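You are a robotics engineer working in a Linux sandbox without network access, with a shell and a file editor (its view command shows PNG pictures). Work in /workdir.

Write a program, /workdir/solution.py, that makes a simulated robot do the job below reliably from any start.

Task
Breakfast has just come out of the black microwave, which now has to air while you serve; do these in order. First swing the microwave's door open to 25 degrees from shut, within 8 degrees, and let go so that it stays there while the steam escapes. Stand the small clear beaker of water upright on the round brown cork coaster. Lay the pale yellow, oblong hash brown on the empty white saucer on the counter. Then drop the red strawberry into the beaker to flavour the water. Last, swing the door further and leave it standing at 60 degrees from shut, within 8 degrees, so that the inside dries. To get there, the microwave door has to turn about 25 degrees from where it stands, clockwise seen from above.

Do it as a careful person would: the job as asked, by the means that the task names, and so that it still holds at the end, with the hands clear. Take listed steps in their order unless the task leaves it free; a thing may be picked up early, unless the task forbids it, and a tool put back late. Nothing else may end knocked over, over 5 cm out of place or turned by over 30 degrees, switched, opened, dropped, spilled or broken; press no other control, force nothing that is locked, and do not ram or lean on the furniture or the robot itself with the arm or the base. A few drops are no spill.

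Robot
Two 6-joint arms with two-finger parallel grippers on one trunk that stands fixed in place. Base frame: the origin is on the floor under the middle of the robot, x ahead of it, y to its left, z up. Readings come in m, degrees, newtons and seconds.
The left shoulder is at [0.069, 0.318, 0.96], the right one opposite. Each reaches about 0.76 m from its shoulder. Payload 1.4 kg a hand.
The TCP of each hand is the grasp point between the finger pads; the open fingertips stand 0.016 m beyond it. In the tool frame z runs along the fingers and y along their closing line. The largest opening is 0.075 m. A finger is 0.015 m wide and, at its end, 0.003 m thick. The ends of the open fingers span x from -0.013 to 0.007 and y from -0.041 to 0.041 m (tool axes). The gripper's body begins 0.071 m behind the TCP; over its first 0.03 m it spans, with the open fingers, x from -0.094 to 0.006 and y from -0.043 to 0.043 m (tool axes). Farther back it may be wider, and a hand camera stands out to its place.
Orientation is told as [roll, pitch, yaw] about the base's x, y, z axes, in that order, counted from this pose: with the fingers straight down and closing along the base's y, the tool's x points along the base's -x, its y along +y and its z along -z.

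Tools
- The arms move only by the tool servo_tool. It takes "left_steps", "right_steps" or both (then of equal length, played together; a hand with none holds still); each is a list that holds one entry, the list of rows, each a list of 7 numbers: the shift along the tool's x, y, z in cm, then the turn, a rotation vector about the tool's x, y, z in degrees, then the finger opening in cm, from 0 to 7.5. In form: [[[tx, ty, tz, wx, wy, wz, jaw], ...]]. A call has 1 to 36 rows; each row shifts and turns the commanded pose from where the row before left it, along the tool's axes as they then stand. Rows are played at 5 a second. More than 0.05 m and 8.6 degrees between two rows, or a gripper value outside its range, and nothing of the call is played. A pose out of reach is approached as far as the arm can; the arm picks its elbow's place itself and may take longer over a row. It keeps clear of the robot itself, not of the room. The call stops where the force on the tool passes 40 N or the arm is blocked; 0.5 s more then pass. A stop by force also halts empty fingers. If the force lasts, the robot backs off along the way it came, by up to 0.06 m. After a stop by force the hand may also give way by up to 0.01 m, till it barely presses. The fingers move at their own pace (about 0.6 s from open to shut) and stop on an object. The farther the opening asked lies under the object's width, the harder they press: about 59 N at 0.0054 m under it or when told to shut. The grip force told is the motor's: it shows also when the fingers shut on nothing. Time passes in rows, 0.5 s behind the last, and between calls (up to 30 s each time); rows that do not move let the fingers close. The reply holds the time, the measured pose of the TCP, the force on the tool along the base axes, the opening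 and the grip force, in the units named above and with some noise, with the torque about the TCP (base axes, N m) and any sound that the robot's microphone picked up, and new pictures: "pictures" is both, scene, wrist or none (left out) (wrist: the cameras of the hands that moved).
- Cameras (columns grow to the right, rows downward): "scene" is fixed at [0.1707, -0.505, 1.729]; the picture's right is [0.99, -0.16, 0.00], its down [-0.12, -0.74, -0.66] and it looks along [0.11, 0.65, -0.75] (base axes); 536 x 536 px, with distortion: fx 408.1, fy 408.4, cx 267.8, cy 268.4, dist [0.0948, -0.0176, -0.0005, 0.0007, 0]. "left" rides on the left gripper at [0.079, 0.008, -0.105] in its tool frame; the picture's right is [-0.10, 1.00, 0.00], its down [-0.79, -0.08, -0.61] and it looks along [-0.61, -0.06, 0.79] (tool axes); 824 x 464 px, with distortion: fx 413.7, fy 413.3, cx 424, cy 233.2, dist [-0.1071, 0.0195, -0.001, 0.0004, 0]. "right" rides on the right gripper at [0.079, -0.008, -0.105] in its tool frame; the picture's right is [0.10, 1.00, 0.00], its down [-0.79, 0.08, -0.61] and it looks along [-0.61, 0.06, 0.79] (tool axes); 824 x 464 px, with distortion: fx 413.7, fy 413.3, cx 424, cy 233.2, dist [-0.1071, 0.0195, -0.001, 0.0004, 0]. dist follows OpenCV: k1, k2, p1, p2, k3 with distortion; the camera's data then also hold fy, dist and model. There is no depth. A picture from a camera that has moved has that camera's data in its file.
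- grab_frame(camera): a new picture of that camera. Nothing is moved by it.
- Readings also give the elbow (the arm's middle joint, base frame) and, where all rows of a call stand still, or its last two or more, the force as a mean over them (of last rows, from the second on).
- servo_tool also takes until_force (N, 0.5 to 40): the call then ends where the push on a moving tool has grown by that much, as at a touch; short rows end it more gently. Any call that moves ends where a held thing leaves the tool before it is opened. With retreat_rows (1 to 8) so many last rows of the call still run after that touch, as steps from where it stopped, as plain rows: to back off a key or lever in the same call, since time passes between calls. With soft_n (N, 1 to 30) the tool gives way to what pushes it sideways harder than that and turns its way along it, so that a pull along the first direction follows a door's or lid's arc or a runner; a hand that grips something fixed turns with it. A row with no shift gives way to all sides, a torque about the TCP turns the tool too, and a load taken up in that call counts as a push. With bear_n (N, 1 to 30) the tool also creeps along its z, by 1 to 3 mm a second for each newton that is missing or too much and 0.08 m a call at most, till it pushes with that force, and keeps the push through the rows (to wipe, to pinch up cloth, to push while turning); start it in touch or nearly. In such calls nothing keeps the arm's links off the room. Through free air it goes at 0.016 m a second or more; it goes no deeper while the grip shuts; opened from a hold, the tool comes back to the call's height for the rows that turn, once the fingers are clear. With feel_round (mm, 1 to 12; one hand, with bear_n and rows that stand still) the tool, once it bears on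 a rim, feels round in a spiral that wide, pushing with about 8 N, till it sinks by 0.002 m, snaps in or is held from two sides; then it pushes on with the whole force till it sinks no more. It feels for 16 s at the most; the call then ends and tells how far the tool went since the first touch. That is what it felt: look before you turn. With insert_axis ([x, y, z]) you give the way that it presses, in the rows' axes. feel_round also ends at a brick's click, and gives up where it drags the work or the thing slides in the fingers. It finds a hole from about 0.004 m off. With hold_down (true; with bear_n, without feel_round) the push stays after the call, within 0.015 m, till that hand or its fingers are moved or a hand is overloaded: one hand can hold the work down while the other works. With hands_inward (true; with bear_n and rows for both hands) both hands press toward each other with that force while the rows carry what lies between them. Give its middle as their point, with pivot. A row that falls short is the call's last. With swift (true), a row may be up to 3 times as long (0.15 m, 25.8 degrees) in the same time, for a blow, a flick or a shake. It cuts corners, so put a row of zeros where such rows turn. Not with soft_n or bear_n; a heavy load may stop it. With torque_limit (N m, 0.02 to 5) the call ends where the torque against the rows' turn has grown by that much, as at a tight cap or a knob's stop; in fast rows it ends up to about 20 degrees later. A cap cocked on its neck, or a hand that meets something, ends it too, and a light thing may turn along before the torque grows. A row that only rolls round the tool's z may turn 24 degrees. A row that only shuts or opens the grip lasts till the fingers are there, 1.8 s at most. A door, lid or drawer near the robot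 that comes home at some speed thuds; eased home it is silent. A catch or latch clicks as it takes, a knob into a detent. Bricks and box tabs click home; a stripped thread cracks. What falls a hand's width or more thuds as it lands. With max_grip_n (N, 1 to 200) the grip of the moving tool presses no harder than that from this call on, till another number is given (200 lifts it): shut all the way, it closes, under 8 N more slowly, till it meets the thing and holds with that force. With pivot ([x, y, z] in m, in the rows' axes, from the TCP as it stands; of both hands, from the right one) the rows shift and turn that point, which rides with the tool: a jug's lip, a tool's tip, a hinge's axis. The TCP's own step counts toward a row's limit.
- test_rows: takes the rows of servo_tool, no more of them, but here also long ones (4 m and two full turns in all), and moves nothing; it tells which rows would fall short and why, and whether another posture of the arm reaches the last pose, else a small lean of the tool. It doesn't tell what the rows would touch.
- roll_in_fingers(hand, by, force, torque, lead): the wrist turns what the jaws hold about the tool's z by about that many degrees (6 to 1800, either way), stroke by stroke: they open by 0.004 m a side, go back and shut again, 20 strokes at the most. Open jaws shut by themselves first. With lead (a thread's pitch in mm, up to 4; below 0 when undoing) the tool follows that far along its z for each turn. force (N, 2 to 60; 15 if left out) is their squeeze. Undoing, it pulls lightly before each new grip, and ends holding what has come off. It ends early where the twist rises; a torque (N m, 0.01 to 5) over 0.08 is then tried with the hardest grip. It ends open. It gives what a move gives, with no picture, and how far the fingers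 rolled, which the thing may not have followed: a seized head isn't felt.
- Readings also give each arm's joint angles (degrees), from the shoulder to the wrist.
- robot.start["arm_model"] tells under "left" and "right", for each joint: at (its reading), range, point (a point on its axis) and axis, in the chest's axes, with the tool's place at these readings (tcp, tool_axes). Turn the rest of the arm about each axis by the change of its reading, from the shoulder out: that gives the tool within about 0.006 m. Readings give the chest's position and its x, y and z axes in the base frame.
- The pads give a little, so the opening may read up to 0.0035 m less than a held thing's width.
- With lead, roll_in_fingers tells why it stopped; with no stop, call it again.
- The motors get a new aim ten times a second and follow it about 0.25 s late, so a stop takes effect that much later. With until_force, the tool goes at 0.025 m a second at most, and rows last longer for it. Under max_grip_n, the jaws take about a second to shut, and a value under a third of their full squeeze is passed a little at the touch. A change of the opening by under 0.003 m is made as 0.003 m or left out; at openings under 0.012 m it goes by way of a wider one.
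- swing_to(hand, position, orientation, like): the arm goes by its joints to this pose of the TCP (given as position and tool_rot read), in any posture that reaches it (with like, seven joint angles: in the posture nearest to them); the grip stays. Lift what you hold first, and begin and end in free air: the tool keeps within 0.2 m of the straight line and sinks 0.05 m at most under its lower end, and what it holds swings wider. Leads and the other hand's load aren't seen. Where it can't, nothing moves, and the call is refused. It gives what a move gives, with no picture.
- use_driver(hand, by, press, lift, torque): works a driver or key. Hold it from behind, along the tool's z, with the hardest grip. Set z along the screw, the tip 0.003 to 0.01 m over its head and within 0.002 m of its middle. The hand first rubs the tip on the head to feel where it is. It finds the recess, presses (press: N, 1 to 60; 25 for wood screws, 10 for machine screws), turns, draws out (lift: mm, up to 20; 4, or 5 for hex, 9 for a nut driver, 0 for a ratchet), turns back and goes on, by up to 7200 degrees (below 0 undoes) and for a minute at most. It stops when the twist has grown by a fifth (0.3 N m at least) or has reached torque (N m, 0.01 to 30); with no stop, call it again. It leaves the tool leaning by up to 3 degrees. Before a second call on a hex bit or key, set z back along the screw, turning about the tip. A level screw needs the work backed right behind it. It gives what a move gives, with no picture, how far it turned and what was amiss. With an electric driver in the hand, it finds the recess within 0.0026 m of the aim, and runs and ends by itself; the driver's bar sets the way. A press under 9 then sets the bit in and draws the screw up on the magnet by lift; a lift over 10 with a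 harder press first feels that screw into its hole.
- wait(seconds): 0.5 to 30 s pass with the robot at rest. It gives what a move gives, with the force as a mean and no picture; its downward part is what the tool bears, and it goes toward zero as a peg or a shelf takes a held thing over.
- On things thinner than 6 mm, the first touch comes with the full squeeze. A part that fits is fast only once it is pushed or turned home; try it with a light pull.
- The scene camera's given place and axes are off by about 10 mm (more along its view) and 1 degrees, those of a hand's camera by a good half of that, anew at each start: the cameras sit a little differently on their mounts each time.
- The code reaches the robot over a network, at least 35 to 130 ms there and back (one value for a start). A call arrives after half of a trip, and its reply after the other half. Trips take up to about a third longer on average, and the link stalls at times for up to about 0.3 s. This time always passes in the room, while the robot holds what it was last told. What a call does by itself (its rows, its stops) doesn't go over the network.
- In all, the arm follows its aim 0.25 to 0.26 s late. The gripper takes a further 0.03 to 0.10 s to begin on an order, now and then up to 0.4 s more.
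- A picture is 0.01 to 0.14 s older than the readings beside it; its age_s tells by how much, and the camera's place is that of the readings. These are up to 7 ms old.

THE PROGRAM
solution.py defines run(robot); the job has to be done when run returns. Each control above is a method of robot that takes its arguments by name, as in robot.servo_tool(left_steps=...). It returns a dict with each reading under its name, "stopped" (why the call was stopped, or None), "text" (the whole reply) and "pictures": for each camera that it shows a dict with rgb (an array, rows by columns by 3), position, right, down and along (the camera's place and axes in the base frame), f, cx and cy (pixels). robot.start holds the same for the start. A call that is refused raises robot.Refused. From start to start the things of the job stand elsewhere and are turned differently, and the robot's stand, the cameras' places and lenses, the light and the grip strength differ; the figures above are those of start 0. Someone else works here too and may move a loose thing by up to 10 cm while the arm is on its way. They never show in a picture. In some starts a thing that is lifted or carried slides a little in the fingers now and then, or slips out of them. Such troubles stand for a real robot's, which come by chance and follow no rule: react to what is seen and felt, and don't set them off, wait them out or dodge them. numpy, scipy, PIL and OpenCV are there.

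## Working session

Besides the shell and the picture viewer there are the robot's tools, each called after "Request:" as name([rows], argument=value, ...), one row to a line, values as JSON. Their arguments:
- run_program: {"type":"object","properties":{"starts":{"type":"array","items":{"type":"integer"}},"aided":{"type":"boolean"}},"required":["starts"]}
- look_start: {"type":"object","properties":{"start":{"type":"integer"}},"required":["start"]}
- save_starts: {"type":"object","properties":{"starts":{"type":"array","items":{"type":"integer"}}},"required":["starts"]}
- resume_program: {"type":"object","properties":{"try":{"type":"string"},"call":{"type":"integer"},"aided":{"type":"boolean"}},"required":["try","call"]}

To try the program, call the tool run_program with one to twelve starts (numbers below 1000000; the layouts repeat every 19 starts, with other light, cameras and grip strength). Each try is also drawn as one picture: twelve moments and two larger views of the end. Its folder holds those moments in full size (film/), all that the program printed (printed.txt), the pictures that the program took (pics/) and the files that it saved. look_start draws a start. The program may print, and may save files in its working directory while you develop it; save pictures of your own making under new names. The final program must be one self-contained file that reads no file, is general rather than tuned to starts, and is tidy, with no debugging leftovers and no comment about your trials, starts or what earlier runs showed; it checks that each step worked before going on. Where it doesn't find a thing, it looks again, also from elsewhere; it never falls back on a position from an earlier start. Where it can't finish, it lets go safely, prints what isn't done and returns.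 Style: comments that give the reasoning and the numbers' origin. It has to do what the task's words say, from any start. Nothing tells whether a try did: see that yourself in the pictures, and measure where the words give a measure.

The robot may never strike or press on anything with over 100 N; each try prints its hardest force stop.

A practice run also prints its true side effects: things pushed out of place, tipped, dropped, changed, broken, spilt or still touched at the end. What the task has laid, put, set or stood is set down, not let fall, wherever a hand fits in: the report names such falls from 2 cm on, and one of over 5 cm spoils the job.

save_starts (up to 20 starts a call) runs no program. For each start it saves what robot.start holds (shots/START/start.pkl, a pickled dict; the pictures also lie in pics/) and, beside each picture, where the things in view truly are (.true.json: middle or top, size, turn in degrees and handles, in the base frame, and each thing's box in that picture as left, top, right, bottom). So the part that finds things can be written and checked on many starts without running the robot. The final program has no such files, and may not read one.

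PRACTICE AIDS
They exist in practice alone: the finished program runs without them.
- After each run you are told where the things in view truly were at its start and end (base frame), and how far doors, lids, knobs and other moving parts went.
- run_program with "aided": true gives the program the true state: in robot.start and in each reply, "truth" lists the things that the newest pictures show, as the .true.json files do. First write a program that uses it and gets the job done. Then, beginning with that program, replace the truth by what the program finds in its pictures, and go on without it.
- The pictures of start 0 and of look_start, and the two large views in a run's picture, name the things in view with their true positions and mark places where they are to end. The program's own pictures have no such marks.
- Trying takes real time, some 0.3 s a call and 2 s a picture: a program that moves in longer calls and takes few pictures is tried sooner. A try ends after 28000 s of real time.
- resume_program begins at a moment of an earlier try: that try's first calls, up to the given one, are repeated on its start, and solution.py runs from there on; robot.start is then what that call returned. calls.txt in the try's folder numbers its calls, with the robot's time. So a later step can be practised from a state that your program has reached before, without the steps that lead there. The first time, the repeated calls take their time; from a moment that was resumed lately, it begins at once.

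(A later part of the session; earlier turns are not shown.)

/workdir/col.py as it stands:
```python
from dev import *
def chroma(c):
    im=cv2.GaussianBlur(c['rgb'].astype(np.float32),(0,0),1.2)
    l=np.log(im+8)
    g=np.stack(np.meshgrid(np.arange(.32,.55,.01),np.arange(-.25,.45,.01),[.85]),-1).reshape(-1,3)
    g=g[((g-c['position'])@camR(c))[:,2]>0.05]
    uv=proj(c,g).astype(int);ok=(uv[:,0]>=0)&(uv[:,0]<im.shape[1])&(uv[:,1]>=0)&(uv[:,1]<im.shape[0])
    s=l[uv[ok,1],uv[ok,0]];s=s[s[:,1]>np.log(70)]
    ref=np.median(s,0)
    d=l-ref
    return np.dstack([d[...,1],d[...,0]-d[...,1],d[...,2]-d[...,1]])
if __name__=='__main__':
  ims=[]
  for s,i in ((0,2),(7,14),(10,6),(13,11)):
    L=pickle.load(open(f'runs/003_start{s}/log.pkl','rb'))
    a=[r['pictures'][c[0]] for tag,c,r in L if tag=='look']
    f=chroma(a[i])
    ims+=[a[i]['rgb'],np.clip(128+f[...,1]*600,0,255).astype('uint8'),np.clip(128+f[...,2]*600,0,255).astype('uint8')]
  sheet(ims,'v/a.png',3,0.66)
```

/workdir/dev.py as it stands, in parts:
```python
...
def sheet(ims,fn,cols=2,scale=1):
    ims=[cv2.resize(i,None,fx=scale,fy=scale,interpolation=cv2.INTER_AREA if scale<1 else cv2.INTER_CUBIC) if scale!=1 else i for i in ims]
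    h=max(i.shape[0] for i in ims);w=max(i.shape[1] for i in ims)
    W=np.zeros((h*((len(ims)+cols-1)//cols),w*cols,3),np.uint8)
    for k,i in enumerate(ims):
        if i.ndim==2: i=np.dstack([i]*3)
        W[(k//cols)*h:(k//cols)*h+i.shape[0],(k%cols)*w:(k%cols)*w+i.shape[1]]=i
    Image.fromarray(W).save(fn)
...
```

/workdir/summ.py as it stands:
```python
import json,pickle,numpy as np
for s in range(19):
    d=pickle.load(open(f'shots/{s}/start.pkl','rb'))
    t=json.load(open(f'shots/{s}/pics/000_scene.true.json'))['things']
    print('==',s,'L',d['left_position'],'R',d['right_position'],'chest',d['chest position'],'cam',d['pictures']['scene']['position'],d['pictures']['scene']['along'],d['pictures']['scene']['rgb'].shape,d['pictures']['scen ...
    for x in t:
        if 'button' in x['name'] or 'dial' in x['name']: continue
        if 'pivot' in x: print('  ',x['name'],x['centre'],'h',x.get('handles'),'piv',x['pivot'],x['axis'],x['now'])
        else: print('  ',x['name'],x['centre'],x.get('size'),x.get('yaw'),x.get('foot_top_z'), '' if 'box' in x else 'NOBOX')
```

```bash
cd /workdir && cat dev.py exp/lib0.py exp/e2.py && cat pose.py && python summ.py
```

```text
import numpy as np,cv2,pickle,json
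from PIL import Image
from scipy.spatial.transform import Rotation as Rot
np.set_printoptions(precision=4,suppress=True,linewidth=160)
def camR(c): return np.array([c['right'],c['down'],c['along']],float).T
def proj(c,P,R=None,t=None):
    R=camR(c) if R is None else R; t=np.array(c['position']) if t is None else t
    X=(np.asarray(P,float)-t)@R; z=np.maximum(X[...,2],1e-3); x=X[...,0]/z;y=X[...,1]/z; r2=np.minimum(x*x+y*y,2.5)
    k1,k2,p1,p2,k3=c['dist']; g=1+k1*r2+k2*r2*r2
    return np.stack([c['f']*(x*g+2*p1*x*y+p2*(r2+2*x*x))+c['cx'],c['fy']*(y*g+p1*(r2+2*y*y)+2*p2*x*y)+c['cy']],-1)
def circ(c,r,z,n=48):
    a=np.linspace(0,2*np.pi,n,endpoint=False); return np.c_[c[0]+r*np.cos(a),c[1]+r*np.sin(a),np.full(n,z)]
def curves(things):
    out=[]
    for t in things:
        n=t['name'];c=t['centre']
        if n=='cork coaster': out.append(circ(c,.047,.856))
        if n=='side saucer': out.append(circ(c,.061,.875))
        if n=='water beaker': out+= [circ(c,.029,c[2]+.04),circ(c,.024,c[2]-.04)]
        if n=='strawberry': out.append(circ(c,.017,c[2]))
        if n=='hash brown':
            a=np.radians(t['yaw']);u=np.array([np.cos(a),np.sin(a),0]);v=np.array([-u[1],u[0],0])
            out.append(np.array([np.array(c)+u*.04*i+v*.027*j for i,j in((1,1),(1,-1),(-1,-1),(-1,1))]))
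        if n=='microwave door':
            h=np.array(t['handles'][0]);out.append(h+np.outer(np.r_[np.linspace(-.08,.08,8),np.linspace(.08,-.08,8)],[0,0,1]))
    return out
def overlay(c,things,R=None,t=None):
    im=c['rgb'].copy()
    for P in curves(things):
        if ((P-c['position'])@camR(c))[:,2].min()<0.02: continue
        cv2.polylines(im,[np.round(proj(c,P,R,t)*16).astype(np.int32)],True,(0,255,0),1,cv2.LINE_AA,4)
    return im
def sheet(ims,fn,cols=2,scale=1):
    ims=[cv2.resize(i,None,fx=scale,fy=scale,interpolation=cv2.INTER_AREA if scale<1 else cv2.INTER_CUBIC) if scale!=1 else i for i in ims]
    h=max(i.shape[0] for i in ims);w=max(i.shape[1] for i in ims)
    W=np.zeros((h*((len(ims)+cols-1)//cols),w*cols,3),np.uint8)
    for k,i in enumerate(ims):
        if i.ndim==2: i=np.dstack([i]*3)
        W[(k//cols)*h:(k//cols)*h+i.shape[0],(k%cols)*w:(k%cols)*w+i.shape[1]]=i
    Image.fromarray(W).save(fn)
def rays(c,uv,R=None):
    K=np.array([[c['f'],0,c['cx']],[0,c['fy'],c['cy']],[0,0,1]])
    n=cv2.undistortPoints(np.asarray(uv,float).reshape(-1,1,2),K,np.array(c['dist'],float)).reshape(-1,2)
    return np.c_[n,np.ones(len(n))]@(camR(c) if R is None else R).T
def start(s): return pickle.load(open(f'/workdir/shots/{s}/start.pkl','rb'))
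def truth(s):
    out={}
    for c in('scene','left','right'):
        for t in json.load(open(f'/workdir/shots/{s}/pics/000_{c}.true.json'))['things']: out[t['name']]=t
    return out
def line(im,c,a,b,col=(0,255,0)):
    P=np.linspace(a,b,30); ok=((P-c['position'])@camR(c))[:,2]>0.02
    if ok.sum()>1: cv2.polylines(im,[np.round(proj(c,P[ok])*16).astype(np.int32)],False,col,1,cv2.LINE_AA,4)
def box(im,c,lo,hi,col=(0,255,0)):
    for ax in range(3):
        for i in(0,1):
            for j in(0,1):
                a=np.array(lo,float);o=[k for k in range(3) if k!=ax]
                a[o[0]]=(lo,hi)[i][o[0]];a[o[1]]=(lo,hi)[j][o[1]];b=a.copy();b[ax]=hi[ax];line(im,c,a,b,col)
import numpy as np, pickle, cv2
from scipy.spatial.transform import Rotation as Rot
np.set_printoptions(precision=4,suppress=True,linewidth=150)
FLIP=np.diag([-1.,1,-1])
def rz(a): return Rot.from_euler('z',a,degrees=True).as_matrix()
def ry(a): return Rot.from_euler('y',a,degrees=True).as_matrix()
def rx(a): return Rot.from_euler('x',a,degrees=True).as_matrix()
def tool(az=0,tilt=0,spin=0):
    return rz(az)@ry(-tilt)@rz(spin)@FLIP
def pose_of(r,h):
    return np.array(r[h+'_position'],float),Rot.from_euler('xyz',r[h+'_tool_rot'],degrees=True).as_matrix()@FLIP
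LO=np.array([-148,-88,2,-88,2,-118.]);HI=np.array([173,118,175,88,178,118.])
def ik(h,p,R):
    s=1 if h=='left' else -1
    W=p-R@np.array([0.044,0,0.1663])
    d=W-np.array([0.06,0.3*s,0.96])
    a=np.arctan2(d[1],d[0]); er=np.array([np.cos(a),np.sin(a),0]); n=np.array([-er[1],er[0],0])
    z=R[:,2]; phi=np.arctan2(z@er,z[2])%(2*np.pi)
    q5=np.arccos(np.clip(-s*(z@n),-1,1))
    w=er*np.cos(phi)-np.array([0,0,1])*np.sin(phi)
    q6=np.arctan2(np.cross(w,R[:,0])@(-s*z),w@R[:,0])
    r=np.hypot(d[0],d[1])-0.02-0.074*np.sin(phi); zz=d[2]-0.074*np.cos(phi)
    L1=0.264;L2=np.hypot(0.06,0.245);D=np.hypot(r,zz)
    c=(D*D-L1*L1-L2*L2)/(2*L1*L2)
    if abs(c)>1: return None
    e=np.arccos(c); q2=np.arctan2(r,zz)-np.arctan2(L2*np.sin(e),L1+L2*np.cos(e)); q3=e+np.arctan2(0.06,0.245)
    return np.degrees([-s*a,q2,q3,phi-q2-q3,q5,q6])
def ok(q,m=2): return q is not None and np.all(q>LO+m) and np.all(q<HI-m)
class Bot:
    def __init__(s,robot):
        s.r=robot; s.last=robot.start; s.log=[('start',None,robot.start)]
        s.cmd={h:pose_of(robot.start,h) for h in('left','right')}; s.jaw={'left':7.5,'right':7.5}
    def rows(s,h,p,R,jaw,step,turn):
        p0,R0=s.cmd[h]; rv=Rot.from_matrix(R0.T@R).as_rotvec()
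        n=max(1,int(np.ceil(max(np.linalg.norm(p-p0)/step,np.degrees(np.linalg.norm(rv))/turn))))
        rows=[];Rc=R0
        for i in range(n):
            rows.append([*(Rc.T@(p-p0)/n*100),*np.degrees(rv/n),jaw]); Rc=Rc@Rot.from_rotvec(rv/n).as_matrix()
        return [[float(x) for x in r] for r in rows]
    def move(s,h,p=None,R=None,jaw=None,step=0.025,turn=6,still=1,pic=None,tag='',**kw):
        p=s.cmd[h][0] if p is None else np.array(p,float); R=s.cmd[h][1] if R is None else R
        jaw=s.jaw[h] if jaw is None else jaw
        rows=s.rows(h,p,R,jaw,step,turn)+[[0,0,0,0,0,0,jaw]]*still
        if pic: kw['pictures']=pic
        r=s.r.servo_tool(**{h+'_steps':[rows]},**kw)
        s.cmd[h]=(p,R); s.jaw[h]=jaw; s.last=r; s.log.append((tag,(h,p,R,jaw),r))
        pm,Rm=pose_of(r,h)
        print(tag,h,'t',r['time'],'cmd',p,'err mm',(pm-p)*1000,'deg',np.degrees(Rot.from_matrix(Rm@R.T).as_rotvec()).round(1),'F',r[h+'_force'],'gap',r[h+'_finger_gap'],r[h+'_grip_force'],'q',r[h+'_joint angles'],r['stopped'])
        return r
    def grab(s,c,tag=''):
        r=s.r.grab_frame(camera=c); s.log.append((tag,None,r)); return r
    def save(s):
        pickle.dump(s.log,open('log.pkl','wb'))
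def run(robot):
    b=Bot(robot)
    try:
        for h in('left','right'):
            p,R=b.cmd[h]
            b.move(h,[p[0],p[1],max(p[2],0.98)],tag='up')
        b.move('right',[0.22,-0.28,1.05],tool(0,15),tag='park')
        b.move('left',[0.24,0.33,1.05],tool(0,15),pic='both',tag='look')
        for p,az,ti,sp in [([0.27,0.2,1.06],-10,12,0),([0.27,0.05,1.06],-30,15,0),([0.27,0.05,1.06],0,18,0),([0.32,0.1,1.0],-30,10,0),([0.33,0.0,1.0],-45,30,0),([0.36,0.14,0.98],0,0,0),([0.40,0.2,0.98],-15,15,-70),([0.36,0.15,0.98],-25,10,70),([0.27,0.2,1.06],-10,12,0),([0.25,0.36,1.05],15,30,0)]:
            b.move('left',p,tool(az,ti,sp),pic='wrist',tag='look')
        b.move('left',[0.2,0.4,1.05],tool(25,20),tag='park')
        for p,az,ti,sp in [([0.27,-0.15,1.06],20,12,0),([0.27,0.0,1.06],30,20,0),([0.27,0.0,1.06],0,20,0),([0.32,-0.08,1.0],35,10,0),([0.32,0.02,1.0],50,25,0),([0.30,-0.15,1.0],30,30,0),([0.36,-0.05,0.99],40,15,-50),([0.27,-0.15,1.06],20,12,0)]:
            b.move('right',p,tool(az,ti,sp),pic='wrist',tag='look')
    finally: b.save()
from dev import *
from col import chroma
from fing import tips
from scipy.optimize import least_squares
exec(open('exp/lib0.py').read())
def ring(r,z,n=48):
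    a=np.linspace(0,2*np.pi,n,endpoint=False);return np.c_[r*np.cos(a),r*np.sin(a),np.full(n,z)]
def slab(L,W,r,z):
    P=ring(r,z,32);P[:,0]+=np.sign(np.cos(np.linspace(0,2*np.pi,32,endpoint=False)+.01))*(L/2-r);P[:,1]+=np.sign(np.sin(np.linspace(0,2*np.pi,32,endpoint=False)+.01))*(W/2-r);return P
def model(n,p=None):
    if n=='cork coaster': p=p if p is not None else [.047,.047,.006];return np.r_[ring(p[0],0),ring(p[1],p[2])]
    if n=='side saucer': p=p if p is not None else [.062,.0245,.03];return np.r_[ring(p[0],p[1]),ring(p[2],0)]
    if n=='water beaker': p=p if p is not None else [.024,.03,.08];return np.r_[ring(p[0],0),ring(p[1],p[2])]
    if n=='hash brown':
        p=p if p is not None else [.08,.054,.014,.003];e=p[3]
        return np.r_[slab(p[0],p[1],p[2],e),slab(p[0],p[1],p[2],.016-e),slab(p[0]-2*e,p[1]-2*e,p[2]-e,0),slab(p[0]-2*e,p[1]-2*e,p[2]-e,.016)]
    if n=='strawberry':
        p=p if p is not None else [.018,.0155,.0145,0]
        return np.concatenate([ring(np.cos(e),np.sin(e),16) for e in np.linspace(-1.4,1.4,9)])*p[:3]+[p[3],0,p[2]]
def place(t,p=None): return model(t['name'],p)@rz(t['yaw']).T+[t['centre'][0],t['centre'][1],.85]
def score(f,n):
    l,a,b=f[...,0],f[...,1],f[...,2]
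    if n=='cork coaster': return np.clip(a/.4,0,1)*(a<.9)
    if n=='hash brown': return np.clip(-b/.3,0,1)*np.clip((.25-a)/.1,0,1)
    if n=='strawberry': return np.clip(np.maximum(a/.9,-a/.3),0,1)
    return np.clip((b-.5*a)/.09,-.3,1.3)*np.clip((l+1)/.3,0,1)
def outline(c,P,R,t,n=48):
    uv=proj(c,P,R,t);h=cv2.convexHull(uv.astype(np.float32),returnPoints=False).ravel();h=np.r_[h,h[0]]
    d=np.r_[0,np.cumsum(np.linalg.norm(np.diff(uv[h],axis=0),axis=1))];s=(np.arange(n)+.5)/n*d[-1]
    k=np.searchsorted(d,s)-1;w=((s-d[k])/(d[k+1]-d[k]))[:,None]
    X=P[h[k]]*(1-w)+P[h[k+1]]*w;e=uv[h[k+1]]-uv[h[k]];nn=np.c_[e[:,1],-e[:,0]];nn/=np.linalg.norm(nn,axis=1)[:,None]
    u=proj(c,X,R,t)
    if np.sum(nn*(u-u.mean(0)))<0: nn=-nn
    return X,u,nn,(h[k],h[k+1],w)
def edges(S,free,u,nn,rng):
    k=np.arange(-rng-4,rng+4.1,.5);pts=(u[:,None]+k[None,:,None]*nn[:,None]).astype(np.float32)
    v=cv2.remap(S.astype(np.float32),pts[...,0],pts[...,1],cv2.INTER_LINEAR);fr=cv2.remap(free.astype(np.float32),pts[...,0],pts[...,1],cv2.INTER_LINEAR)
    ker=np.r_[np.arange(1,5),np.arange(4,0,-1)][:].astype(float);ker=np.r_[ker,0,-ker]/ker.sum()
    W=np.lib.stride_tricks.sliding_window_view
    g=W(v,17,axis=1)@ker;ok=W(fr,17,axis=1).min(-1)>.99
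    g=np.where(ok,g,0);j=np.clip(g.argmax(1),1,g.shape[1]-2);i=np.arange(len(u))
    a,b,cc=g[i,j-1],g[i,j],g[i,j+1];off=np.clip(.5*(a-cc)/np.minimum(a-2*b+cc,-1e-6),-1,1)
    return u+(k[8:-8][j]+off*.5)[:,None]*nn,(b>.35)&ok[i,j-1]&ok[i,j+1]&ok[i,rng*2]
NAMES=['cork coaster','side saucer','water beaker','hash brown','strawberry']
def mount(rs,h):
    T=np.median([tips(r['pictures'][h])[:,:2] for r in rs],0);r=rs[0];c=r['pictures'][h];p,R=pose_of(r,h)
    Rm=Rot.from_matrix(np.array([pose_of(r,h)[1].T@camR(r['pictures'][h]) for r in rs])).mean().as_matrix();tm=np.array([.079,.008 if h=='left' else -.008,-.104])
    def res(x): return np.r_[(proj(c,[[.007,-.039,.016],[.007,.039,.016]],Rot.from_rotvec(x[:3]).as_matrix()@Rm,tm+x[3:])-T).ravel()/.5,x[:3]/.01,x[3:]/.005]
    x=least_squares(res,np.zeros(6)).x;return Rot.from_rotvec(x[:3]).as_matrix()@Rm,tm+x[3:]
def fit(r,h,Rm,tm,T,shapes={}):
    c=r['pictures'][h];f=chroma(c);p,R=pose_of(r,h)
    free=cv2.erode((c['rgb'].max(2)>60).astype('uint8'),np.ones((3,3)))
    free=1-cv2.dilate(cv2.morphologyEx(1-free,cv2.MORPH_OPEN,np.ones((9,9))),np.ones((3,3)))
    S={n:score(f,n) for n in NAMES}
    def cam(x): Rt=Rot.from_rotvec(x[:3]).as_matrix()@R;return Rt@Rm,p+x[3:]+Rt@tm
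    x=np.zeros(6);Ps={n:place(T[n],shapes.get(n)) for n in NAMES};Ps={n:P for n,P in Ps.items() if ((P-c['position'])@camR(c))[:,2].min()>.03}
    tot=np.zeros((121,121))
    for n,P in Ps.items():
        m=np.zeros(free.shape,'uint8');cv2.fillConvexPoly(m,cv2.convexHull(proj(c,P,*cam(x)).astype(np.int32)),1)
        rg=cv2.dilate(m,np.ones((17,17)))-m
        if m.sum()<200: continue
        k=m/m.sum()-rg/rg.sum();tot+=cv2.matchTemplate(cv2.copyMakeBorder((S[n]*free).astype(np.float32),60,60,60,60,cv2.BORDER_CONSTANT,value=0),k.astype(np.float32),cv2.TM_CCORR)
    j,i=np.unravel_index(tot.argmax(),tot.shape);C=np.array([P.mean(0) for P in Ps.values()]);u0=proj(c,C,*cam(x));vis=(abs(u0-[412,232])<[412,232]).all(1)
    if vis.sum()<2: return None
    x=least_squares(lambda x:np.r_[(proj(c,C,*cam(x))-u0-[i-60,j-60])[vis].ravel()/6,x[:3]/.05,x[3:]/.006],x).x
    for rng in (14,10,6,4,4):
        obs=[]
        for n,P in Ps.items():
            X,u,nn,idx=outline(c,P,*cam(x));e,ok=edges(S[n],free,u,nn,rng);obs.append((n,X[ok],e[ok],nn[ok],[a[ok] for a in idx]))
        X,e,nn=[np.concatenate([o[k] for o in obs]) for k in(1,2,3)]
        if len(X)<30: return None
        sol=least_squares(lambda x:np.r_[np.sum((proj(c,X,*cam(x))-e)*nn,1),x[:3]/.1,x[3:]/.02],x,loss='soft_l1',f_scale=.7);x=sol.x
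    return dict(x=x,cam=cam(x),obs=obs,res=sol.fun[:-6],sd=np.sqrt(np.diag(np.linalg.inv(sol.jac.T@sol.jac))),q=np.delete(r[h+'_joint angles'],2),p=p,R=R,c=c,T=T,h=h,Rm=Rm,tm=tm)
if __name__=='__main__':
  import sys,os
  shapes=pickle.load(open('shapes.pkl','rb')) if os.path.exists('shapes.pkl') else {}
  out={}
  for run in ['002_start2','003_start0','003_start7','003_start10','003_start13']:
    L=pickle.load(open(f'runs/{run}/log.pkl','rb'));T={t['name']:t for t in L[0][2]['truth']}
    for h in('left','right'):
        rs=[r for tag,c,r in L if tag=='look' and c[0]==h];Rm,tm=mount(rs[1:],h)
        out[run,h]=[f for f in (fit(r,h,Rm,tm,T,shapes) for r in rs) if f]
  pickle.dump(out,open('poses.pkl','wb'))
  for k in list(out)[:4]:
    print(k)
    for f in out[k]: print(f['q'].round(0),'rot',np.degrees(f['x'][:3]).round(1),'pos',(f['x'][3:]*1000).round(1),'n',len(f['res']),'mad %.2f'%np.median(abs(f['res'])),'sd',np.degrees(f['sd'][:3]).max().round(2))
== 0 L [0.1889, 0.6228, 0.8858] R [0.3049, -0.2984, 0.8835] chest [0.0, -0.0, 0.96] cam [ 0.1707 -0.505   1.729 ] [ 0.1071  0.6517 -0.7509] (536, 536, 3) 408.1
   microwave door [0.493, 0.626, 1.006] h [[0.441, 0.461, 1.006]] piv [0.479, 0.818, 1.0] [0.0, 0.0, -1.0] -0.0
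   water beaker [0.429, -0.019, 0.89] [0.06, 0.057, 0.08] -106.0 [0.85, 0.93] 
   cork coaster [0.36, 0.124, 0.853] [0.094, 0.094, 0.006] -176.0 [0.85, 0.856] 
   hash brown [0.453, 0.154, 0.858] [0.08, 0.054, 0.016] 3.0 [0.85, 0.866] 
   side saucer [0.397, 0.317, 0.863] [0.124, 0.118, 0.025] -88.0 [0.85, 0.875] 
   strawberry [0.53, -0.042, 0.865] [0.039, 0.034, 0.029] 39.0 [0.85, 0.879] 
   funnel [0.611, -0.273, 0.97] [0.11, 0.11, 0.24] -90.0 [0.85, 1.09] 
   toothpick canister [0.385, 0.865, 0.925] [0.074, 0.074, 0.15] -90.0 [0.85, 1.0] 
   serving board [0.689, -0.184, 0.97] [0.02, 0.18, 0.216] -90.0 [0.862, 1.078] 
   serving board [0.689, -0.152, 0.963] [0.02, 0.18, 0.203] -90.0 [0.862, 1.065] 
   jute shopping bag [0.414, -0.68, 0.805] [0.3, 0.12, 0.474] -90.0 [0.568, 1.042] NOBOX
   board rack [0.689, -0.104, 0.915] [0.21, 0.14, 0.13] -90.0 [0.85, 0.98] 
   serving board [0.689, -0.12, 0.985] [0.02, 0.18, 0.246] -90.0 [0.862, 1.108] 
== 1 L [0.3885, 0.22, 0.8858] R [0.3031, -0.2994, 0.8846] chest [-0.0, 0.0001, 0.9598] cam [-0.5077  0.5366  2.0766] [ 0.5988 -0.203  -0.7748] (536, 536, 3) 611.6
   microwave door [0.493, 0.626, 1.006] h [[0.441, 0.461, 1.006]] piv [0.479, 0.818, 1.0] [0.0, 0.0, -1.0] 0.0
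< truncated lines 229-306 >
...oaster [0.624, 0.067, 0.888] [0.086, 0.086, 0.011] -90.0 [0.883, 0.894] 
   stone coaster [0.624, 0.067, 0.877] [0.086, 0.086, 0.011] -90.0 [0.872, 0.883] 
   stone coaster [0.624, 0.065, 0.91] [0.086, 0.086, 0.011] -90.0 [0.905, 0.916] 
   stone coaster [0.625, 0.065, 0.899] [0.086, 0.086, 0.011] -90.0 [0.894, 0.905] 
   stone coaster [0.625, 0.064, 0.866] [0.086, 0.086, 0.011] -90.0 [0.861, 0.872] 
   stone coaster [0.627, 0.064, 0.855] [0.086, 0.086, 0.011] -90.0 [0.85, 0.861] 
== 7 L [0.306, 0.2992, 0.8847] R [0.3059, -0.2979, 0.8841] chest [0.0001, 0.0001, 0.96] cam [0.123  0.5571 1.9417] [ 0.1624 -0.2029 -0.9656] (536, 536, 3) 474.3
   microwave door [0.493, 0.626, 1.006] h [[0.441, 0.461, 1.006]] piv [0.479, 0.818, 1.0] [0.0, 0.0, -1.0] 0.0
   water beaker [0.473, -0.03, 0.89] [0.06, 0.057, 0.08] 78.0 [0.85, 0.93] 
   cork coaster [0.376, 0.162, 0.853] [0.094, 0.094, 0.006] -179.0 [0.85, 0.856] 
   hash brown [0.513, 0.189, 0.858] [0.08, 0.054, 0.016] 85.0 [0.85, 0.866] 
   side saucer [0.395, 0.318, 0.863] [0.124, 0.118, 0.025] -108.0 [0.85, 0.875] 
   strawberry [0.505, 0.082, 0.865] [0.039, 0.034, 0.029] 34.0 [0.85, 0.879] 
   funnel [0.658, -0.273, 0.97] [0.11, 0.11, 0.24] -90.0 [0.85, 1.09] 
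   saucer [0.675, 0.22, 0.863] [0.17, 0.162, 0.026] -80.0 [0.85, 0.876] 
   stone coaster [0.614, 0.067, 0.888] [0.086, 0.086, 0.011] -90.0 [0.883, 0.894] 
   stone coaster [0.614, 0.067, 0.877] [0.086, 0.086, 0.011] -90.0 [0.872, 0.883] 
   stone coaster [0.614, 0.065, 0.91] [0.086, 0.086, 0.011] -90.0 [0.905, 0.916] 
   stone coaster [0.615, 0.065, 0.899] [0.086, 0.086, 0.011] -90.0 [0.894, 0.905] 
   stone coaster [0.615, 0.064, 0.866] [0.086, 0.086, 0.011] -90.0 [0.861, 0.872] 
== 8 L [0.3884, 0.2238, 0.8857] R [0.3058, -0.3021, 0.8842] chest [-0.0, -0.0002, 0.96] cam [-1.6298  0.7439  2.1279] [ 0.8546 -0.2312 -0.465 ] (536, 536, 3) 702.0
   microwave door [0.493, 0.626, 1.006] h [[0.441, 0.461, 1.006]] piv [0.479, 0.818, 1.0] [0.0, 0.0, -1.0] 0.0
   water beaker [0.475, -0.005, 0.89] [0.06, 0.057, 0.08] -88.0 [0.85, 0.93] 
   cork coaster [0.365, 0.116, 0.853] [0.094, 0.094, 0.006] 4.0 [0.85, 0.856] 
   hash brown [0.488, 0.18, 0.858] [0.08, 0.054, 0.016] -90.0 [0.85, 0.866] NOBOX
   side saucer [0.375, 0.263, 0.863] [0.124, 0.118, 0.025] 167.0 [0.85, 0.875] 
   strawberry [0.361, -0.008, 0.865] [0.039, 0.034, 0.029] -156.0 [0.85, 0.879] 
   stone coaster [0.562, 0.067, 0.888] [0.086, 0.086, 0.011] -90.0 [0.883, 0.894] 
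   stone coaster [0.562, 0.067, 0.877] [0.086, 0.086, 0.011] -90.0 [0.872, 0.883] 
   saucer [0.623, 0.22, 0.863] [0.17, 0.162, 0.026] -80.0 [0.85, 0.876] 
   stone coaster [0.563, 0.065, 0.899] [0.086, 0.086, 0.011] -90.0 [0.894, 0.905] 
   stone coaster [0.562, 0.065, 0.91] [0.086, 0.086, 0.011] -90.0 [0.905, 0.916] 
   stone coaster [0.563, 0.064, 0.866] [0.086, 0.086, 0.011] -90.0 [0.861, 0.872] 
   stone coaster [0.565, 0.064, 0.855] [0.086, 0.086, 0.011] -90.0 [0.85, 0.861] 
== 9 L [0.1883, 0.6222, 0.8869] R [0.306, -0.3017, 0.8844] chest [-0.0, -0.0, 0.96] cam [ 0.2453 -0.5411  1.7006] [ 0.0258  0.7516 -0.6591] (536, 536, 3) 532.7
   microwave door [0.493, 0.626, 1.006] h [[0.441, 0.461, 1.006]] piv [0.479, 0.818, 1.0] [0.0, 0.0, -1.0] -0.0
   water beaker [0.42, -0.089, 0.89] [0.06, 0.057, 0.08] 129.0 [0.85, 0.93] 
   cork coaster [0.377, 0.081, 0.853] [0.094, 0.094, 0.006] -86.0 [0.85, 0.856] 
   hash brown [0.547, 0.18, 0.858] [0.08, 0.054, 0.016] -90.0 [0.85, 0.866] 
   side saucer [0.402, 0.267, 0.863] [0.124, 0.118, 0.025] 55.0 [0.85, 0.875] 
   strawberry [0.427, 0.002, 0.865] [0.039, 0.034, 0.029] -29.0 [0.85, 0.879] 
   toothpick canister [0.385, 0.865, 0.925] [0.074, 0.074, 0.15] -90.0 [0.85, 1.0] 
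   jute shopping bag [0.414, -0.68, 0.805] [0.3, 0.12, 0.474] -90.0 [0.568, 1.042] NOBOX
== 10 L [0.1871, 0.6251, 0.8896] R [0.3063, -0.2995, 0.8846] chest [0.0002, 0.0001, 0.9602] cam [0.0964 0.7438 1.8334] [ 0.1859 -0.4359 -0.8806] (536, 536, 3) 504.1
   microwave door [0.493, 0.626, 1.006] h [[0.441, 0.461, 1.006]] piv [0.479, 0.818, 1.0] [0.0, 0.0, -1.0] 0.0
   water beaker [0.407, -0.109, 0.89] [0.06, 0.057, 0.08] -153.0 [0.85, 0.93] 
   cork coaster [0.362, 0.167, 0.853] [0.094, 0.094, 0.006] -101.0 [0.85, 0.856] 
   hash brown [0.498, 0.088, 0.858] [0.08, 0.054, 0.016] -84.0 [0.85, 0.866] 
   side saucer [0.418, 0.335, 0.863] [0.124, 0.118, 0.025] 95.0 [0.85, 0.875] 
   strawberry [0.396, 0.001, 0.865] [0.039, 0.034, 0.029] 154.0 [0.85, 0.879] 
   toothpick canister [0.385, 0.865, 0.925] [0.074, 0.074, 0.15] -90.0 [0.85, 1.0] 
   funnel [0.633, -0.257, 0.97] [0.11, 0.11, 0.24] -90.0 [0.85, 1.09] 
   jute shopping bag [0.414, -0.68, 0.805] [0.3, 0.12, 0.474] -90.0 [0.568, 1.042] 
   serving board [0.71, -0.168, 0.97] [0.02, 0.18, 0.216] -90.0 [0.862, 1.078] 
   serving board [0.71, -0.136, 0.963] [0.02, 0.18, 0.203] -90.0 [0.862, 1.065] 
== 11 L [0.1904, 0.6278, 0.8922] R [0.3873, -0.2216, 0.8857] chest [-0.0001, -0.0001, 0.9602] cam [-1.1696  0.6886  1.9334] [ 0.8373 -0.2124 -0.5038] (536, 536, 3) 702.0
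   microwave door [0.443, 0.676, 1.006] h [[0.391, 0.511, 1.006]] piv [0.429, 0.868, 1.0] [0.0, 0.0, -1.0] 0.0
   water beaker [0.38, -0.07, 0.89] [0.06, 0.057, 0.08] 35.0 [0.85, 0.93] 
   cork coaster [0.398, 0.116, 0.853] [0.094, 0.094, 0.006] -27.0 [0.85, 0.856] 
   hash brown [0.48, 0.245, 0.858] [0.08, 0.054, 0.016] -49.0 [0.85, 0.866] 
   side saucer [0.352, 0.41, 0.863] [0.124, 0.118, 0.025] -56.0 [0.85, 0.875] 
   strawberry [0.546, 0.009, 0.865] [0.039, 0.034, 0.029] -151.0 [0.85, 0.879] 
   funnel [0.62, -0.223, 0.97] [0.11, 0.11, 0.24] -90.0 [0.85, 1.09] 
   toothpick canister [0.335, 0.915, 0.925] [0.074, 0.074, 0.15] -90.0 [0.85, 1.0] 
   serving board [0.698, -0.134, 0.97] [0.02, 0.18, 0.216] -90.0 [0.862, 1.078] 
   serving board [0.698, -0.102, 0.963] [0.02, 0.18, 0.203] -90.0 [0.862, 1.065] 
   board rack [0.698, -0.054, 0.915] [0.21, 0.14, 0.13] -90.0 [0.85, 0.98] 
   serving board [0.698, -0.07, 0.985] [0.02, 0.18, 0.246] -90.0 [0.862, 1.108] 
   serving board [0.698, -0.038, 0.968] [0.02, 0.18, 0.213] -90.0 [0.862, 1.075] 
== 12 L [0.1878, 0.6231, 0.8902] R [0.3063, -0.2983, 0.8843] chest [0.0, -0.0001, 0.9599] cam [-0.8185  0.5528  1.8085] [ 0.7964 -0.2143 -0.5656] (536, 536, 3) 595.7
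   microwave door [0.443, 0.626, 1.006] h [[0.391, 0.461, 1.006]] piv [0.429, 0.818, 1.0] [0.0, 0.0, -1.0] 0.0
   water beaker [0.327, -0.121, 0.89] [0.06, 0.057, 0.08] 142.0 [0.85, 0.93] 
   cork coaster [0.368, 0.078, 0.853] [0.094, 0.094, 0.006] -51.0 [0.85, 0.856] 
   hash brown [0.482, 0.18, 0.858] [0.08, 0.054, 0.016] -90.0 [0.85, 0.866] 
   side saucer [0.332, 0.267, 0.863] [0.124, 0.118, 0.025] -15.0 [0.85, 0.875] 
   strawberry [0.362, -0.042, 0.865] [0.039, 0.034, 0.029] 176.0 [0.85, 0.879] 
   toothpick canister [0.335, 0.865, 0.925] [0.074, 0.074, 0.15] -90.0 [0.85, 1.0] 
   funnel [0.599, -0.273, 0.97] [0.11, 0.11, 0.24] -90.0 [0.85, 1.09] 
   serving board [0.677, -0.184, 0.97] [0.02, 0.18, 0.216] -90.0 [0.862, 1.078] 
   serving board [0.677, -0.152, 0.963] [0.02, 0.18, 0.203] -90.0 [0.862, 1.065] 
   microwave turntable [0.601, 0.618, 0.898] h None piv [0.601, 0.618, 0.89] [0.0, 0.0, 1.0] 0.0
   board rack [0.677, -0.104, 0.915] [0.21, 0.14, 0.13] -90.0 [0.85, 0.98] 
   jute shopping bag [0.364, -0.68, 0.805] [0.3, 0.12, 0.474] -90.0 [0.568, 1.042] 
   serving board [0.677, -0.12, 0.985] [0.02, 0.18, 0.246] -90.0 [0.862, 1.108] 
   serving board [0.677, -0.088, 0.968] [0.02, 0.18, 0.213] -90.0 [0.862, 1.075] 
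== 13 L [0.3055, 0.3013, 0.8852] R [0.3074, -0.3006, 0.8847] chest [0.0003, 0.0001, 0.9599] cam [0.0526 0.0284 1.9921] [ 0.1426  0.2326 -0.9621] (536, 536, 3) 473.8
   microwave door [0.493, 0.626, 1.006] h [[0.441, 0.461, 1.006]] piv [0.479, 0.818, 1.0] [0.0, 0.0, -1.0] 0.0
   water beaker [0.466, -0.064, 0.89] [0.06, 0.057, 0.08] 164.0 [0.85, 0.93] 
   cork coaster [0.357, 0.0, 0.853] [0.094, 0.094, 0.006] 103.0 [0.85, 0.856] 
   hash brown [0.541, 0.18, 0.858] [0.08, 0.054, 0.016] -90.0 [0.85, 0.866] 
   side saucer [0.395, 0.274, 0.863] [0.124, 0.118, 0.025] -10.0 [0.85, 0.875] 
   strawberry [0.431, 0.094, 0.865] [0.039, 0.034, 0.029] -26.0 [0.85, 0.879] 
   saucer [0.676, 0.22, 0.863] [0.17, 0.162, 0.026] -80.0 [0.85, 0.876] 
   stone coaster [0.614, 0.067, 0.888] [0.086, 0.086, 0.011] -90.0 [0.883, 0.894] 
   stone coaster [0.614, 0.067, 0.877] [0.086, 0.086, 0.011] -90.0 [0.872, 0.883] 
   stone coaster [0.614, 0.065, 0.91] [0.086, 0.086, 0.011] -90.0 [0.905, 0.916] 
   stone coaster [0.615, 0.065, 0.899] [0.086, 0.086, 0.011] -90.0 [0.894, 0.905] 
   stone coaster [0.615, 0.064, 0.866] [0.086, 0.086, 0.011] -90.0 [0.861, 0.872] 
   stone coaster [0.617, 0.064, 0.855] [0.086, 0.086, 0.011] -90.0 [0.85, 0.861] 
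   coffee dripper [0.681, 0.218, 0.946] [0.127, 0.11, 0.173] -20.0 [0.859, 1.032] 
== 14 L [0.3083, 0.2994, 0.8843] R [0.3055, -0.2986, 0.8841] chest [0.0, -0.0, 0.96] cam [-0.8591  0.5155  1.7265] [ 0.8585 -0.1899 -0.4764] (536, 536, 3) 592.4
   microwave door [0.493, 0.626, 1.006] h [[0.441, 0.461, 1.006]] piv [0.479, 0.818, 1.0] [0.0, 0.0, -1.0] 0.0
   water beaker [0.38, -0.186, 0.89] [0.06, 0.057, 0.08] 94.0 [0.85, 0.93] 
   cork coaster [0.367, 0.107, 0.853] [0.094, 0.094, 0.006] -169.0 [0.85, 0.856] 
   hash brown [0.481, 0.18, 0.858] [0.08, 0.054, 0.016] -90.0 [0.85, 0.866] 
   side saucer [0.374, 0.292, 0.863] [0.124, 0.118, 0.025] -2.0 [0.85, 0.875] 
   strawberry [0.447, 0.011, 0.865] [0.039, 0.034, 0.029] 123.0 [0.85, 0.879] 
   funnel [0.599, -0.273, 0.97] [0.11, 0.11, 0.24] -90.0 [0.85, 1.09] 
   saucer [0.616, 0.22, 0.863] [0.17, 0.162, 0.026] -80.0 [0.85, 0.876] 
   stone coaster [0.554, 0.067, 0.888] [0.086, 0.086, 0.011] -90.0 [0.883, 0.894] 
   stone coaster [0.554, 0.067, 0.877] [0.086, 0.086, 0.011] -90.0 [0.872, 0.883] 
   stone coaster [0.555, 0.065, 0.899] [0.086, 0.086, 0.011] -90.0 [0.894, 0.905] 
   stone coaster [0.554, 0.065, 0.91] [0.086, 0.086, 0.011] -90.0 [0.905, 0.916] 
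   stone coaster [0.555, 0.064, 0.866] [0.086, 0.086, 0.011] -90.0 [0.861, 0.872] 
== 15 L [0.3074, 0.3019, 0.8854] R [0.3034, -0.2997, 0.8844] chest [0.0001, -0.0002, 0.9601] cam [0.0426 0.7536 1.8155] [ 0.2662 -0.4414 -0.8569] (536, 536, 3) 506.7
   microwave door [0.493, 0.626, 1.006] h [[0.441, 0.461, 1.006]] piv [0.479, 0.818, 1.0] [0.0, 0.0, -1.0] 0.0
   water beaker [0.431, -0.173, 0.89] [0.06, 0.057, 0.08] -89.0 [0.85, 0.93] 
   cork coaster [0.368, 0.168, 0.853] [0.094, 0.094, 0.006] -167.0 [0.85, 0.856] 
   hash brown [0.466, 0.195, 0.858] [0.08, 0.054, 0.016] -101.0 [0.85, 0.866] 
   side saucer [0.396, 0.345, 0.863] [0.124, 0.118, 0.025] -142.0 [0.85, 0.875] 
   strawberry [0.375, -0.045, 0.865] [0.039, 0.034, 0.029] 174.0 [0.85, 0.879] 
   funnel [0.599, -0.273, 0.97] [0.11, 0.11, 0.24] -90.0 [0.85, 1.09] 
   saucer [0.616, 0.22, 0.863] [0.17, 0.162, 0.026] -80.0 [0.85, 0.876] 
   stone coaster [0.555, 0.067, 0.888] [0.086, 0.086, 0.011] -90.0 [0.883, 0.894] 
   stone coaster [0.555, 0.067, 0.877] [0.086, 0.086, 0.011] -90.0 [0.872, 0.883] 
   stone coaster [0.556, 0.065, 0.899] [0.086, 0.086, 0.011] -90.0 [0.894, 0.905] 
   stone coaster [0.555, 0.065, 0.91] [0.086, 0.086, 0.011] -90.0 [0.905, 0.916] 
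   stone coaster [0.556, 0.064, 0.866] [0.086, 0.086, 0.011] -90.0 [0.861, 0.872] 
== 16 L [0.1531, 0.5496, 1.0335] R [0.3048, -0.3, 0.8847] chest [-0.0, 0.0001, 0.9602] cam [ 0.0956 -0.4653  1.7646] [ 0.1661  0.612  -0.7732] (536, 536, 3) 420.1
   microwave door [0.443, 0.626, 1.006] h [[0.391, 0.461, 1.006]] piv [0.429, 0.818, 1.0] [0.0, 0.0, -1.0] 0.0
   water beaker [0.41, -0.052, 0.89] [0.06, 0.057, 0.08] 53.0 [0.85, 0.93] 
   cork coaster [0.308, 0.123, 0.853] [0.094, 0.094, 0.006] -86.0 [0.85, 0.856] 
   hash brown [0.41, 0.172, 0.858] [0.08, 0.054, 0.016] -8.0 [0.85, 0.866] 
   side saucer [0.37, 0.303, 0.863] [0.124, 0.118, 0.025] 96.0 [0.85, 0.875] 
   strawberry [0.338, 0.015, 0.865] [0.039, 0.034, 0.029] 82.0 [0.85, 0.879] 
   funnel [0.548, -0.273, 0.97] [0.11, 0.11, 0.24] -90.0 [0.85, 1.09] 
   serving board [0.626, -0.184, 0.97] [0.02, 0.18, 0.216] -90.0 [0.862, 1.078] 
   serving board [0.626, -0.152, 0.963] [0.02, 0.18, 0.203] -90.0 [0.862, 1.065] 
   board rack [0.626, -0.104, 0.915] [0.21, 0.14, 0.13] -90.0 [0.85, 0.98] 
   serving board [0.626, -0.12, 0.985] [0.02, 0.18, 0.246] -90.0 [0.862, 1.108] 
   toothpick canister [0.335, 0.865, 0.925] [0.074, 0.074, 0.15] -90.0 [0.85, 1.0] 
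   serving board [0.626, -0.088, 0.968] [0.02, 0.18, 0.213] -90.0 [0.862, 1.075] 
== 17 L [0.1909, 0.6274, 0.8932] R [0.3866, -0.2218, 0.8847] chest [0.0001, 0.0001, 0.96] cam [0.3868 0.8265 1.8064] [-0.222  -0.4996 -0.8374] (536, 536, 3) 471.1
   microwave door [0.493, 0.676, 1.006] h [[0.441, 0.511, 1.006]] piv [0.479, 0.868, 1.0] [0.0, 0.0, -1.0] 0.0
   water beaker [0.468, -0.108, 0.89] [0.06, 0.057, 0.08] -140.0 [0.85, 0.93] 
   cork coaster [0.373, 0.129, 0.853] [0.094, 0.094, 0.006] -93.0 [0.85, 0.856] 
   hash brown [0.492, 0.23, 0.858] [0.08, 0.054, 0.016] -90.0 [0.85, 0.866] 
   side saucer [0.368, 0.268, 0.863] [0.124, 0.118, 0.025] -178.0 [0.85, 0.875] 
   strawberry [0.472, 0.037, 0.865] [0.039, 0.034, 0.029] 149.0 [0.85, 0.879] 
   funnel [0.61, -0.223, 0.97] [0.11, 0.11, 0.24] -90.0 [0.85, 1.09] 
   serving board [0.687, -0.134, 0.97] [0.02, 0.18, 0.216] -90.0 [0.862, 1.078] NOBOX
   toothpick canister [0.385, 0.915, 0.925] [0.074, 0.074, 0.15] -90.0 [0.85, 1.0] NOBOX
   board rack [0.687, -0.054, 0.915] [0.21, 0.14, 0.13] -90.0 [0.85, 0.98] NOBOX
   serving board [0.687, -0.07, 0.985] [0.02, 0.18, 0.246] -90.0 [0.862, 1.108] NOBOX
   serving board [0.687, -0.038, 0.968] [0.02, 0.18, 0.213] -90.0 [0.862, 1.075] NOBOX
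   serving board [0.687, -0.006, 0.961] [0.02, 0.18, 0.199] -90.0 [0.862, 1.061] NOBOX
== 18 L [0.1871, 0.6241, 0.8887] R [0.3892, -0.2213, 0.8849] chest [-0.0, -0.0, 0.9599] cam [0.2262 0.8137 1.8331] [-0.0442 -0.4988 -0.8656] (536, 536, 3) 478.8
   microwave door [0.493, 0.676, 1.006] h [[0.441, 0.511, 1.006]] piv [0.479, 0.868, 1.0] [0.0, 0.0, -1.0] 0.0
   water beaker [0.432, -0.07, 0.89] [0.06, 0.057, 0.08] -71.0 [0.85, 0.93] 
   cork coaster [0.376, 0.151, 0.853] [0.094, 0.094, 0.006] -97.0 [0.85, 0.856] 
   hash brown [0.483, 0.23, 0.858] [0.08, 0.054, 0.016] -90.0 [0.85, 0.866] 
   side saucer [0.41, 0.374, 0.863] [0.124, 0.118, 0.025] 60.0 [0.85, 0.875] 
   strawberry [0.36, 0.018, 0.865] [0.039, 0.034, 0.029] -11.0 [0.85, 0.879] 
   funnel [0.6, -0.223, 0.97] [0.11, 0.11, 0.24] -90.0 [0.85, 1.09] 
   serving board [0.678, -0.134, 0.97] [0.02, 0.18, 0.216] -90.0 [0.862, 1.078] 
   serving board [0.678, -0.102, 0.963] [0.02, 0.18, 0.203] -90.0 [0.862, 1.065] 
   board rack [0.678, -0.054, 0.915] [0.21, 0.14, 0.13] -90.0 [0.85, 0.98] 
   serving board [0.678, -0.07, 0.985] [0.02, 0.18, 0.246] -90.0 [0.862, 1.108] 
   toothpick canister [0.385, 0.915, 0.925] [0.074, 0.074, 0.15] -90.0 [0.85, 1.0] NOBOX
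   serving board [0.678, -0.038, 0.968] [0.02, 0.18, 0.213] -90.0 [0.862, 1.075] 
```

View /workdir/start0/pics/000_scene.png

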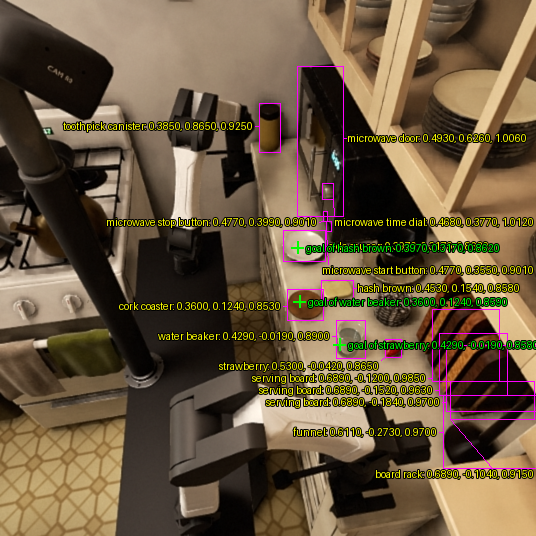

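```bash
cd /workdir && python -c "
from dev import *
L=pickle.load(open('runs/003_start10/log.pkl','rb'))
ims=[r['pictures'][c[0]]['rgb'] for t,c,r in L if t=='look']
print(len(ims))
sheet([ims[i] for i in (0,1,2,5,10,11,12,13)],'v/a.png',2,0.8)
r=L[5][2]; print({k:v for k,v in r.items() if k not in('pictures','truth','text')}); print({k:v for k,v in list(r['pictures'].values())[0].items() if k!='rgb'})
print(r['text'])
print([ (k) for k in L[0][2]])
"
```

```text
19
{'stopped': None, 'time': 10.2, 'left_position': [0.2711, 0.2014, 1.0579], 'left_tool_rot': [-0.4, -12.3, -10.0], 'left_force': [-2.5, 2.3, -2.5], 'left_ft_torque': [-0.03, -0.03, -0.01], 'left_finger_gap': 0.075, 'left_grip_force': 0.0, 'left_joint angles': [24.3, -7.6, 0.0, 92.7, 82.8, 92.6, 14.0], 'left_elbow': [0.047, 0.306, 1.2221], 'right_position': [0.2234, -0.2798, 1.0491], 'right_tool_rot': [0.5, -15.2, 0.2], 'right_force': [1.3, -1.5, 0.4], 'right_ft_torque': [0.04, -0.02, 0.02], 'right_finger_gap': 0.075, 'right_grip_force': 0.2, 'right_joint angles': [6.6, -24.8, 0.0, 106.9, 82.7, 91.2, 6.2], 'right_elbow': [-0.03, -0.3099, 1.2001], "left joints allow a turn about the tool's z of": [140.0, -110.0], 'chest position': [0.0002, 0.0001, 0.9602], 'chest axes': [[1.0, 0.0, 0.0], [0.0, 1.0, 0.0], [0.0, 0.0, 1.0]]}
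{'position': array([0.1737, 0.2259, 1.143 ]), 'right': array([0.2704, 0.9626, 0.0133]), 'down': array([ 0.6149, -0.1834,  0.767 ]), 'along': array([ 0.7408, -0.1992, -0.6415]), 'f': 413.7, 'cx': 424.0, 'cy': 233.2, 'fy': 413.3, 'dist': array([-0.1071,  0.0195, -0.001 ,  0.0004,  0.    ]), 'model': 'radial', 'age_s': 0.029}
time: 10.2
left_position: [0.2711, 0.2014, 1.0579]
left_tool_rot: [-0.4, -12.3, -10.0]
left_force: [-2.5, 2.3, -2.5]
left_ft_torque: [-0.03, -0.03, -0.01]
left_finger_gap: 0.075
left_grip_force: 0.0
left_joint angles: [24.3, -7.6, 0.0, 92.7, 82.8, 92.6, 14.0]
left_elbow: [0.047, 0.306, 1.2221]
right_position: [0.2234, -0.2798, 1.0491]
right_tool_rot: [0.5, -15.2, 0.2]
right_force: [1.3, -1.5, 0.4]
right_ft_torque: [0.04, -0.02, 0.02]
right_finger_gap: 0.075
right_grip_force: 0.2
right_joint angles: [6.6, -24.8, 0.0, 106.9, 82.7, 91.2, 6.2]
right_elbow: [-0.03, -0.3099, 1.2001]
left joints allow a turn about the tool's z of: [140.0, -110.0]
chest position: [0.0002, 0.0001, 0.9602]
chest axes: [[1.0, 0.0, 0.0], [0.0, 1.0, 0.0], [0.0, 0.0, 1.0]]
['stopped', 'text', 'time', 'left_position', 'left_tool_rot', 'left_force', 'left_ft_torque', 'left_finger_gap', 'left_grip_force', 'left_joint angles', 'left_elbow', 'right_position', 'right_tool_rot', 'right_force', 'right_ft_torque', 'right_finger_gap', 'right_grip_force', 'right_joint angles', 'right_elbow', 'chest position', 'chest axes', 'truth', 'pictures', 'arm_model']
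```

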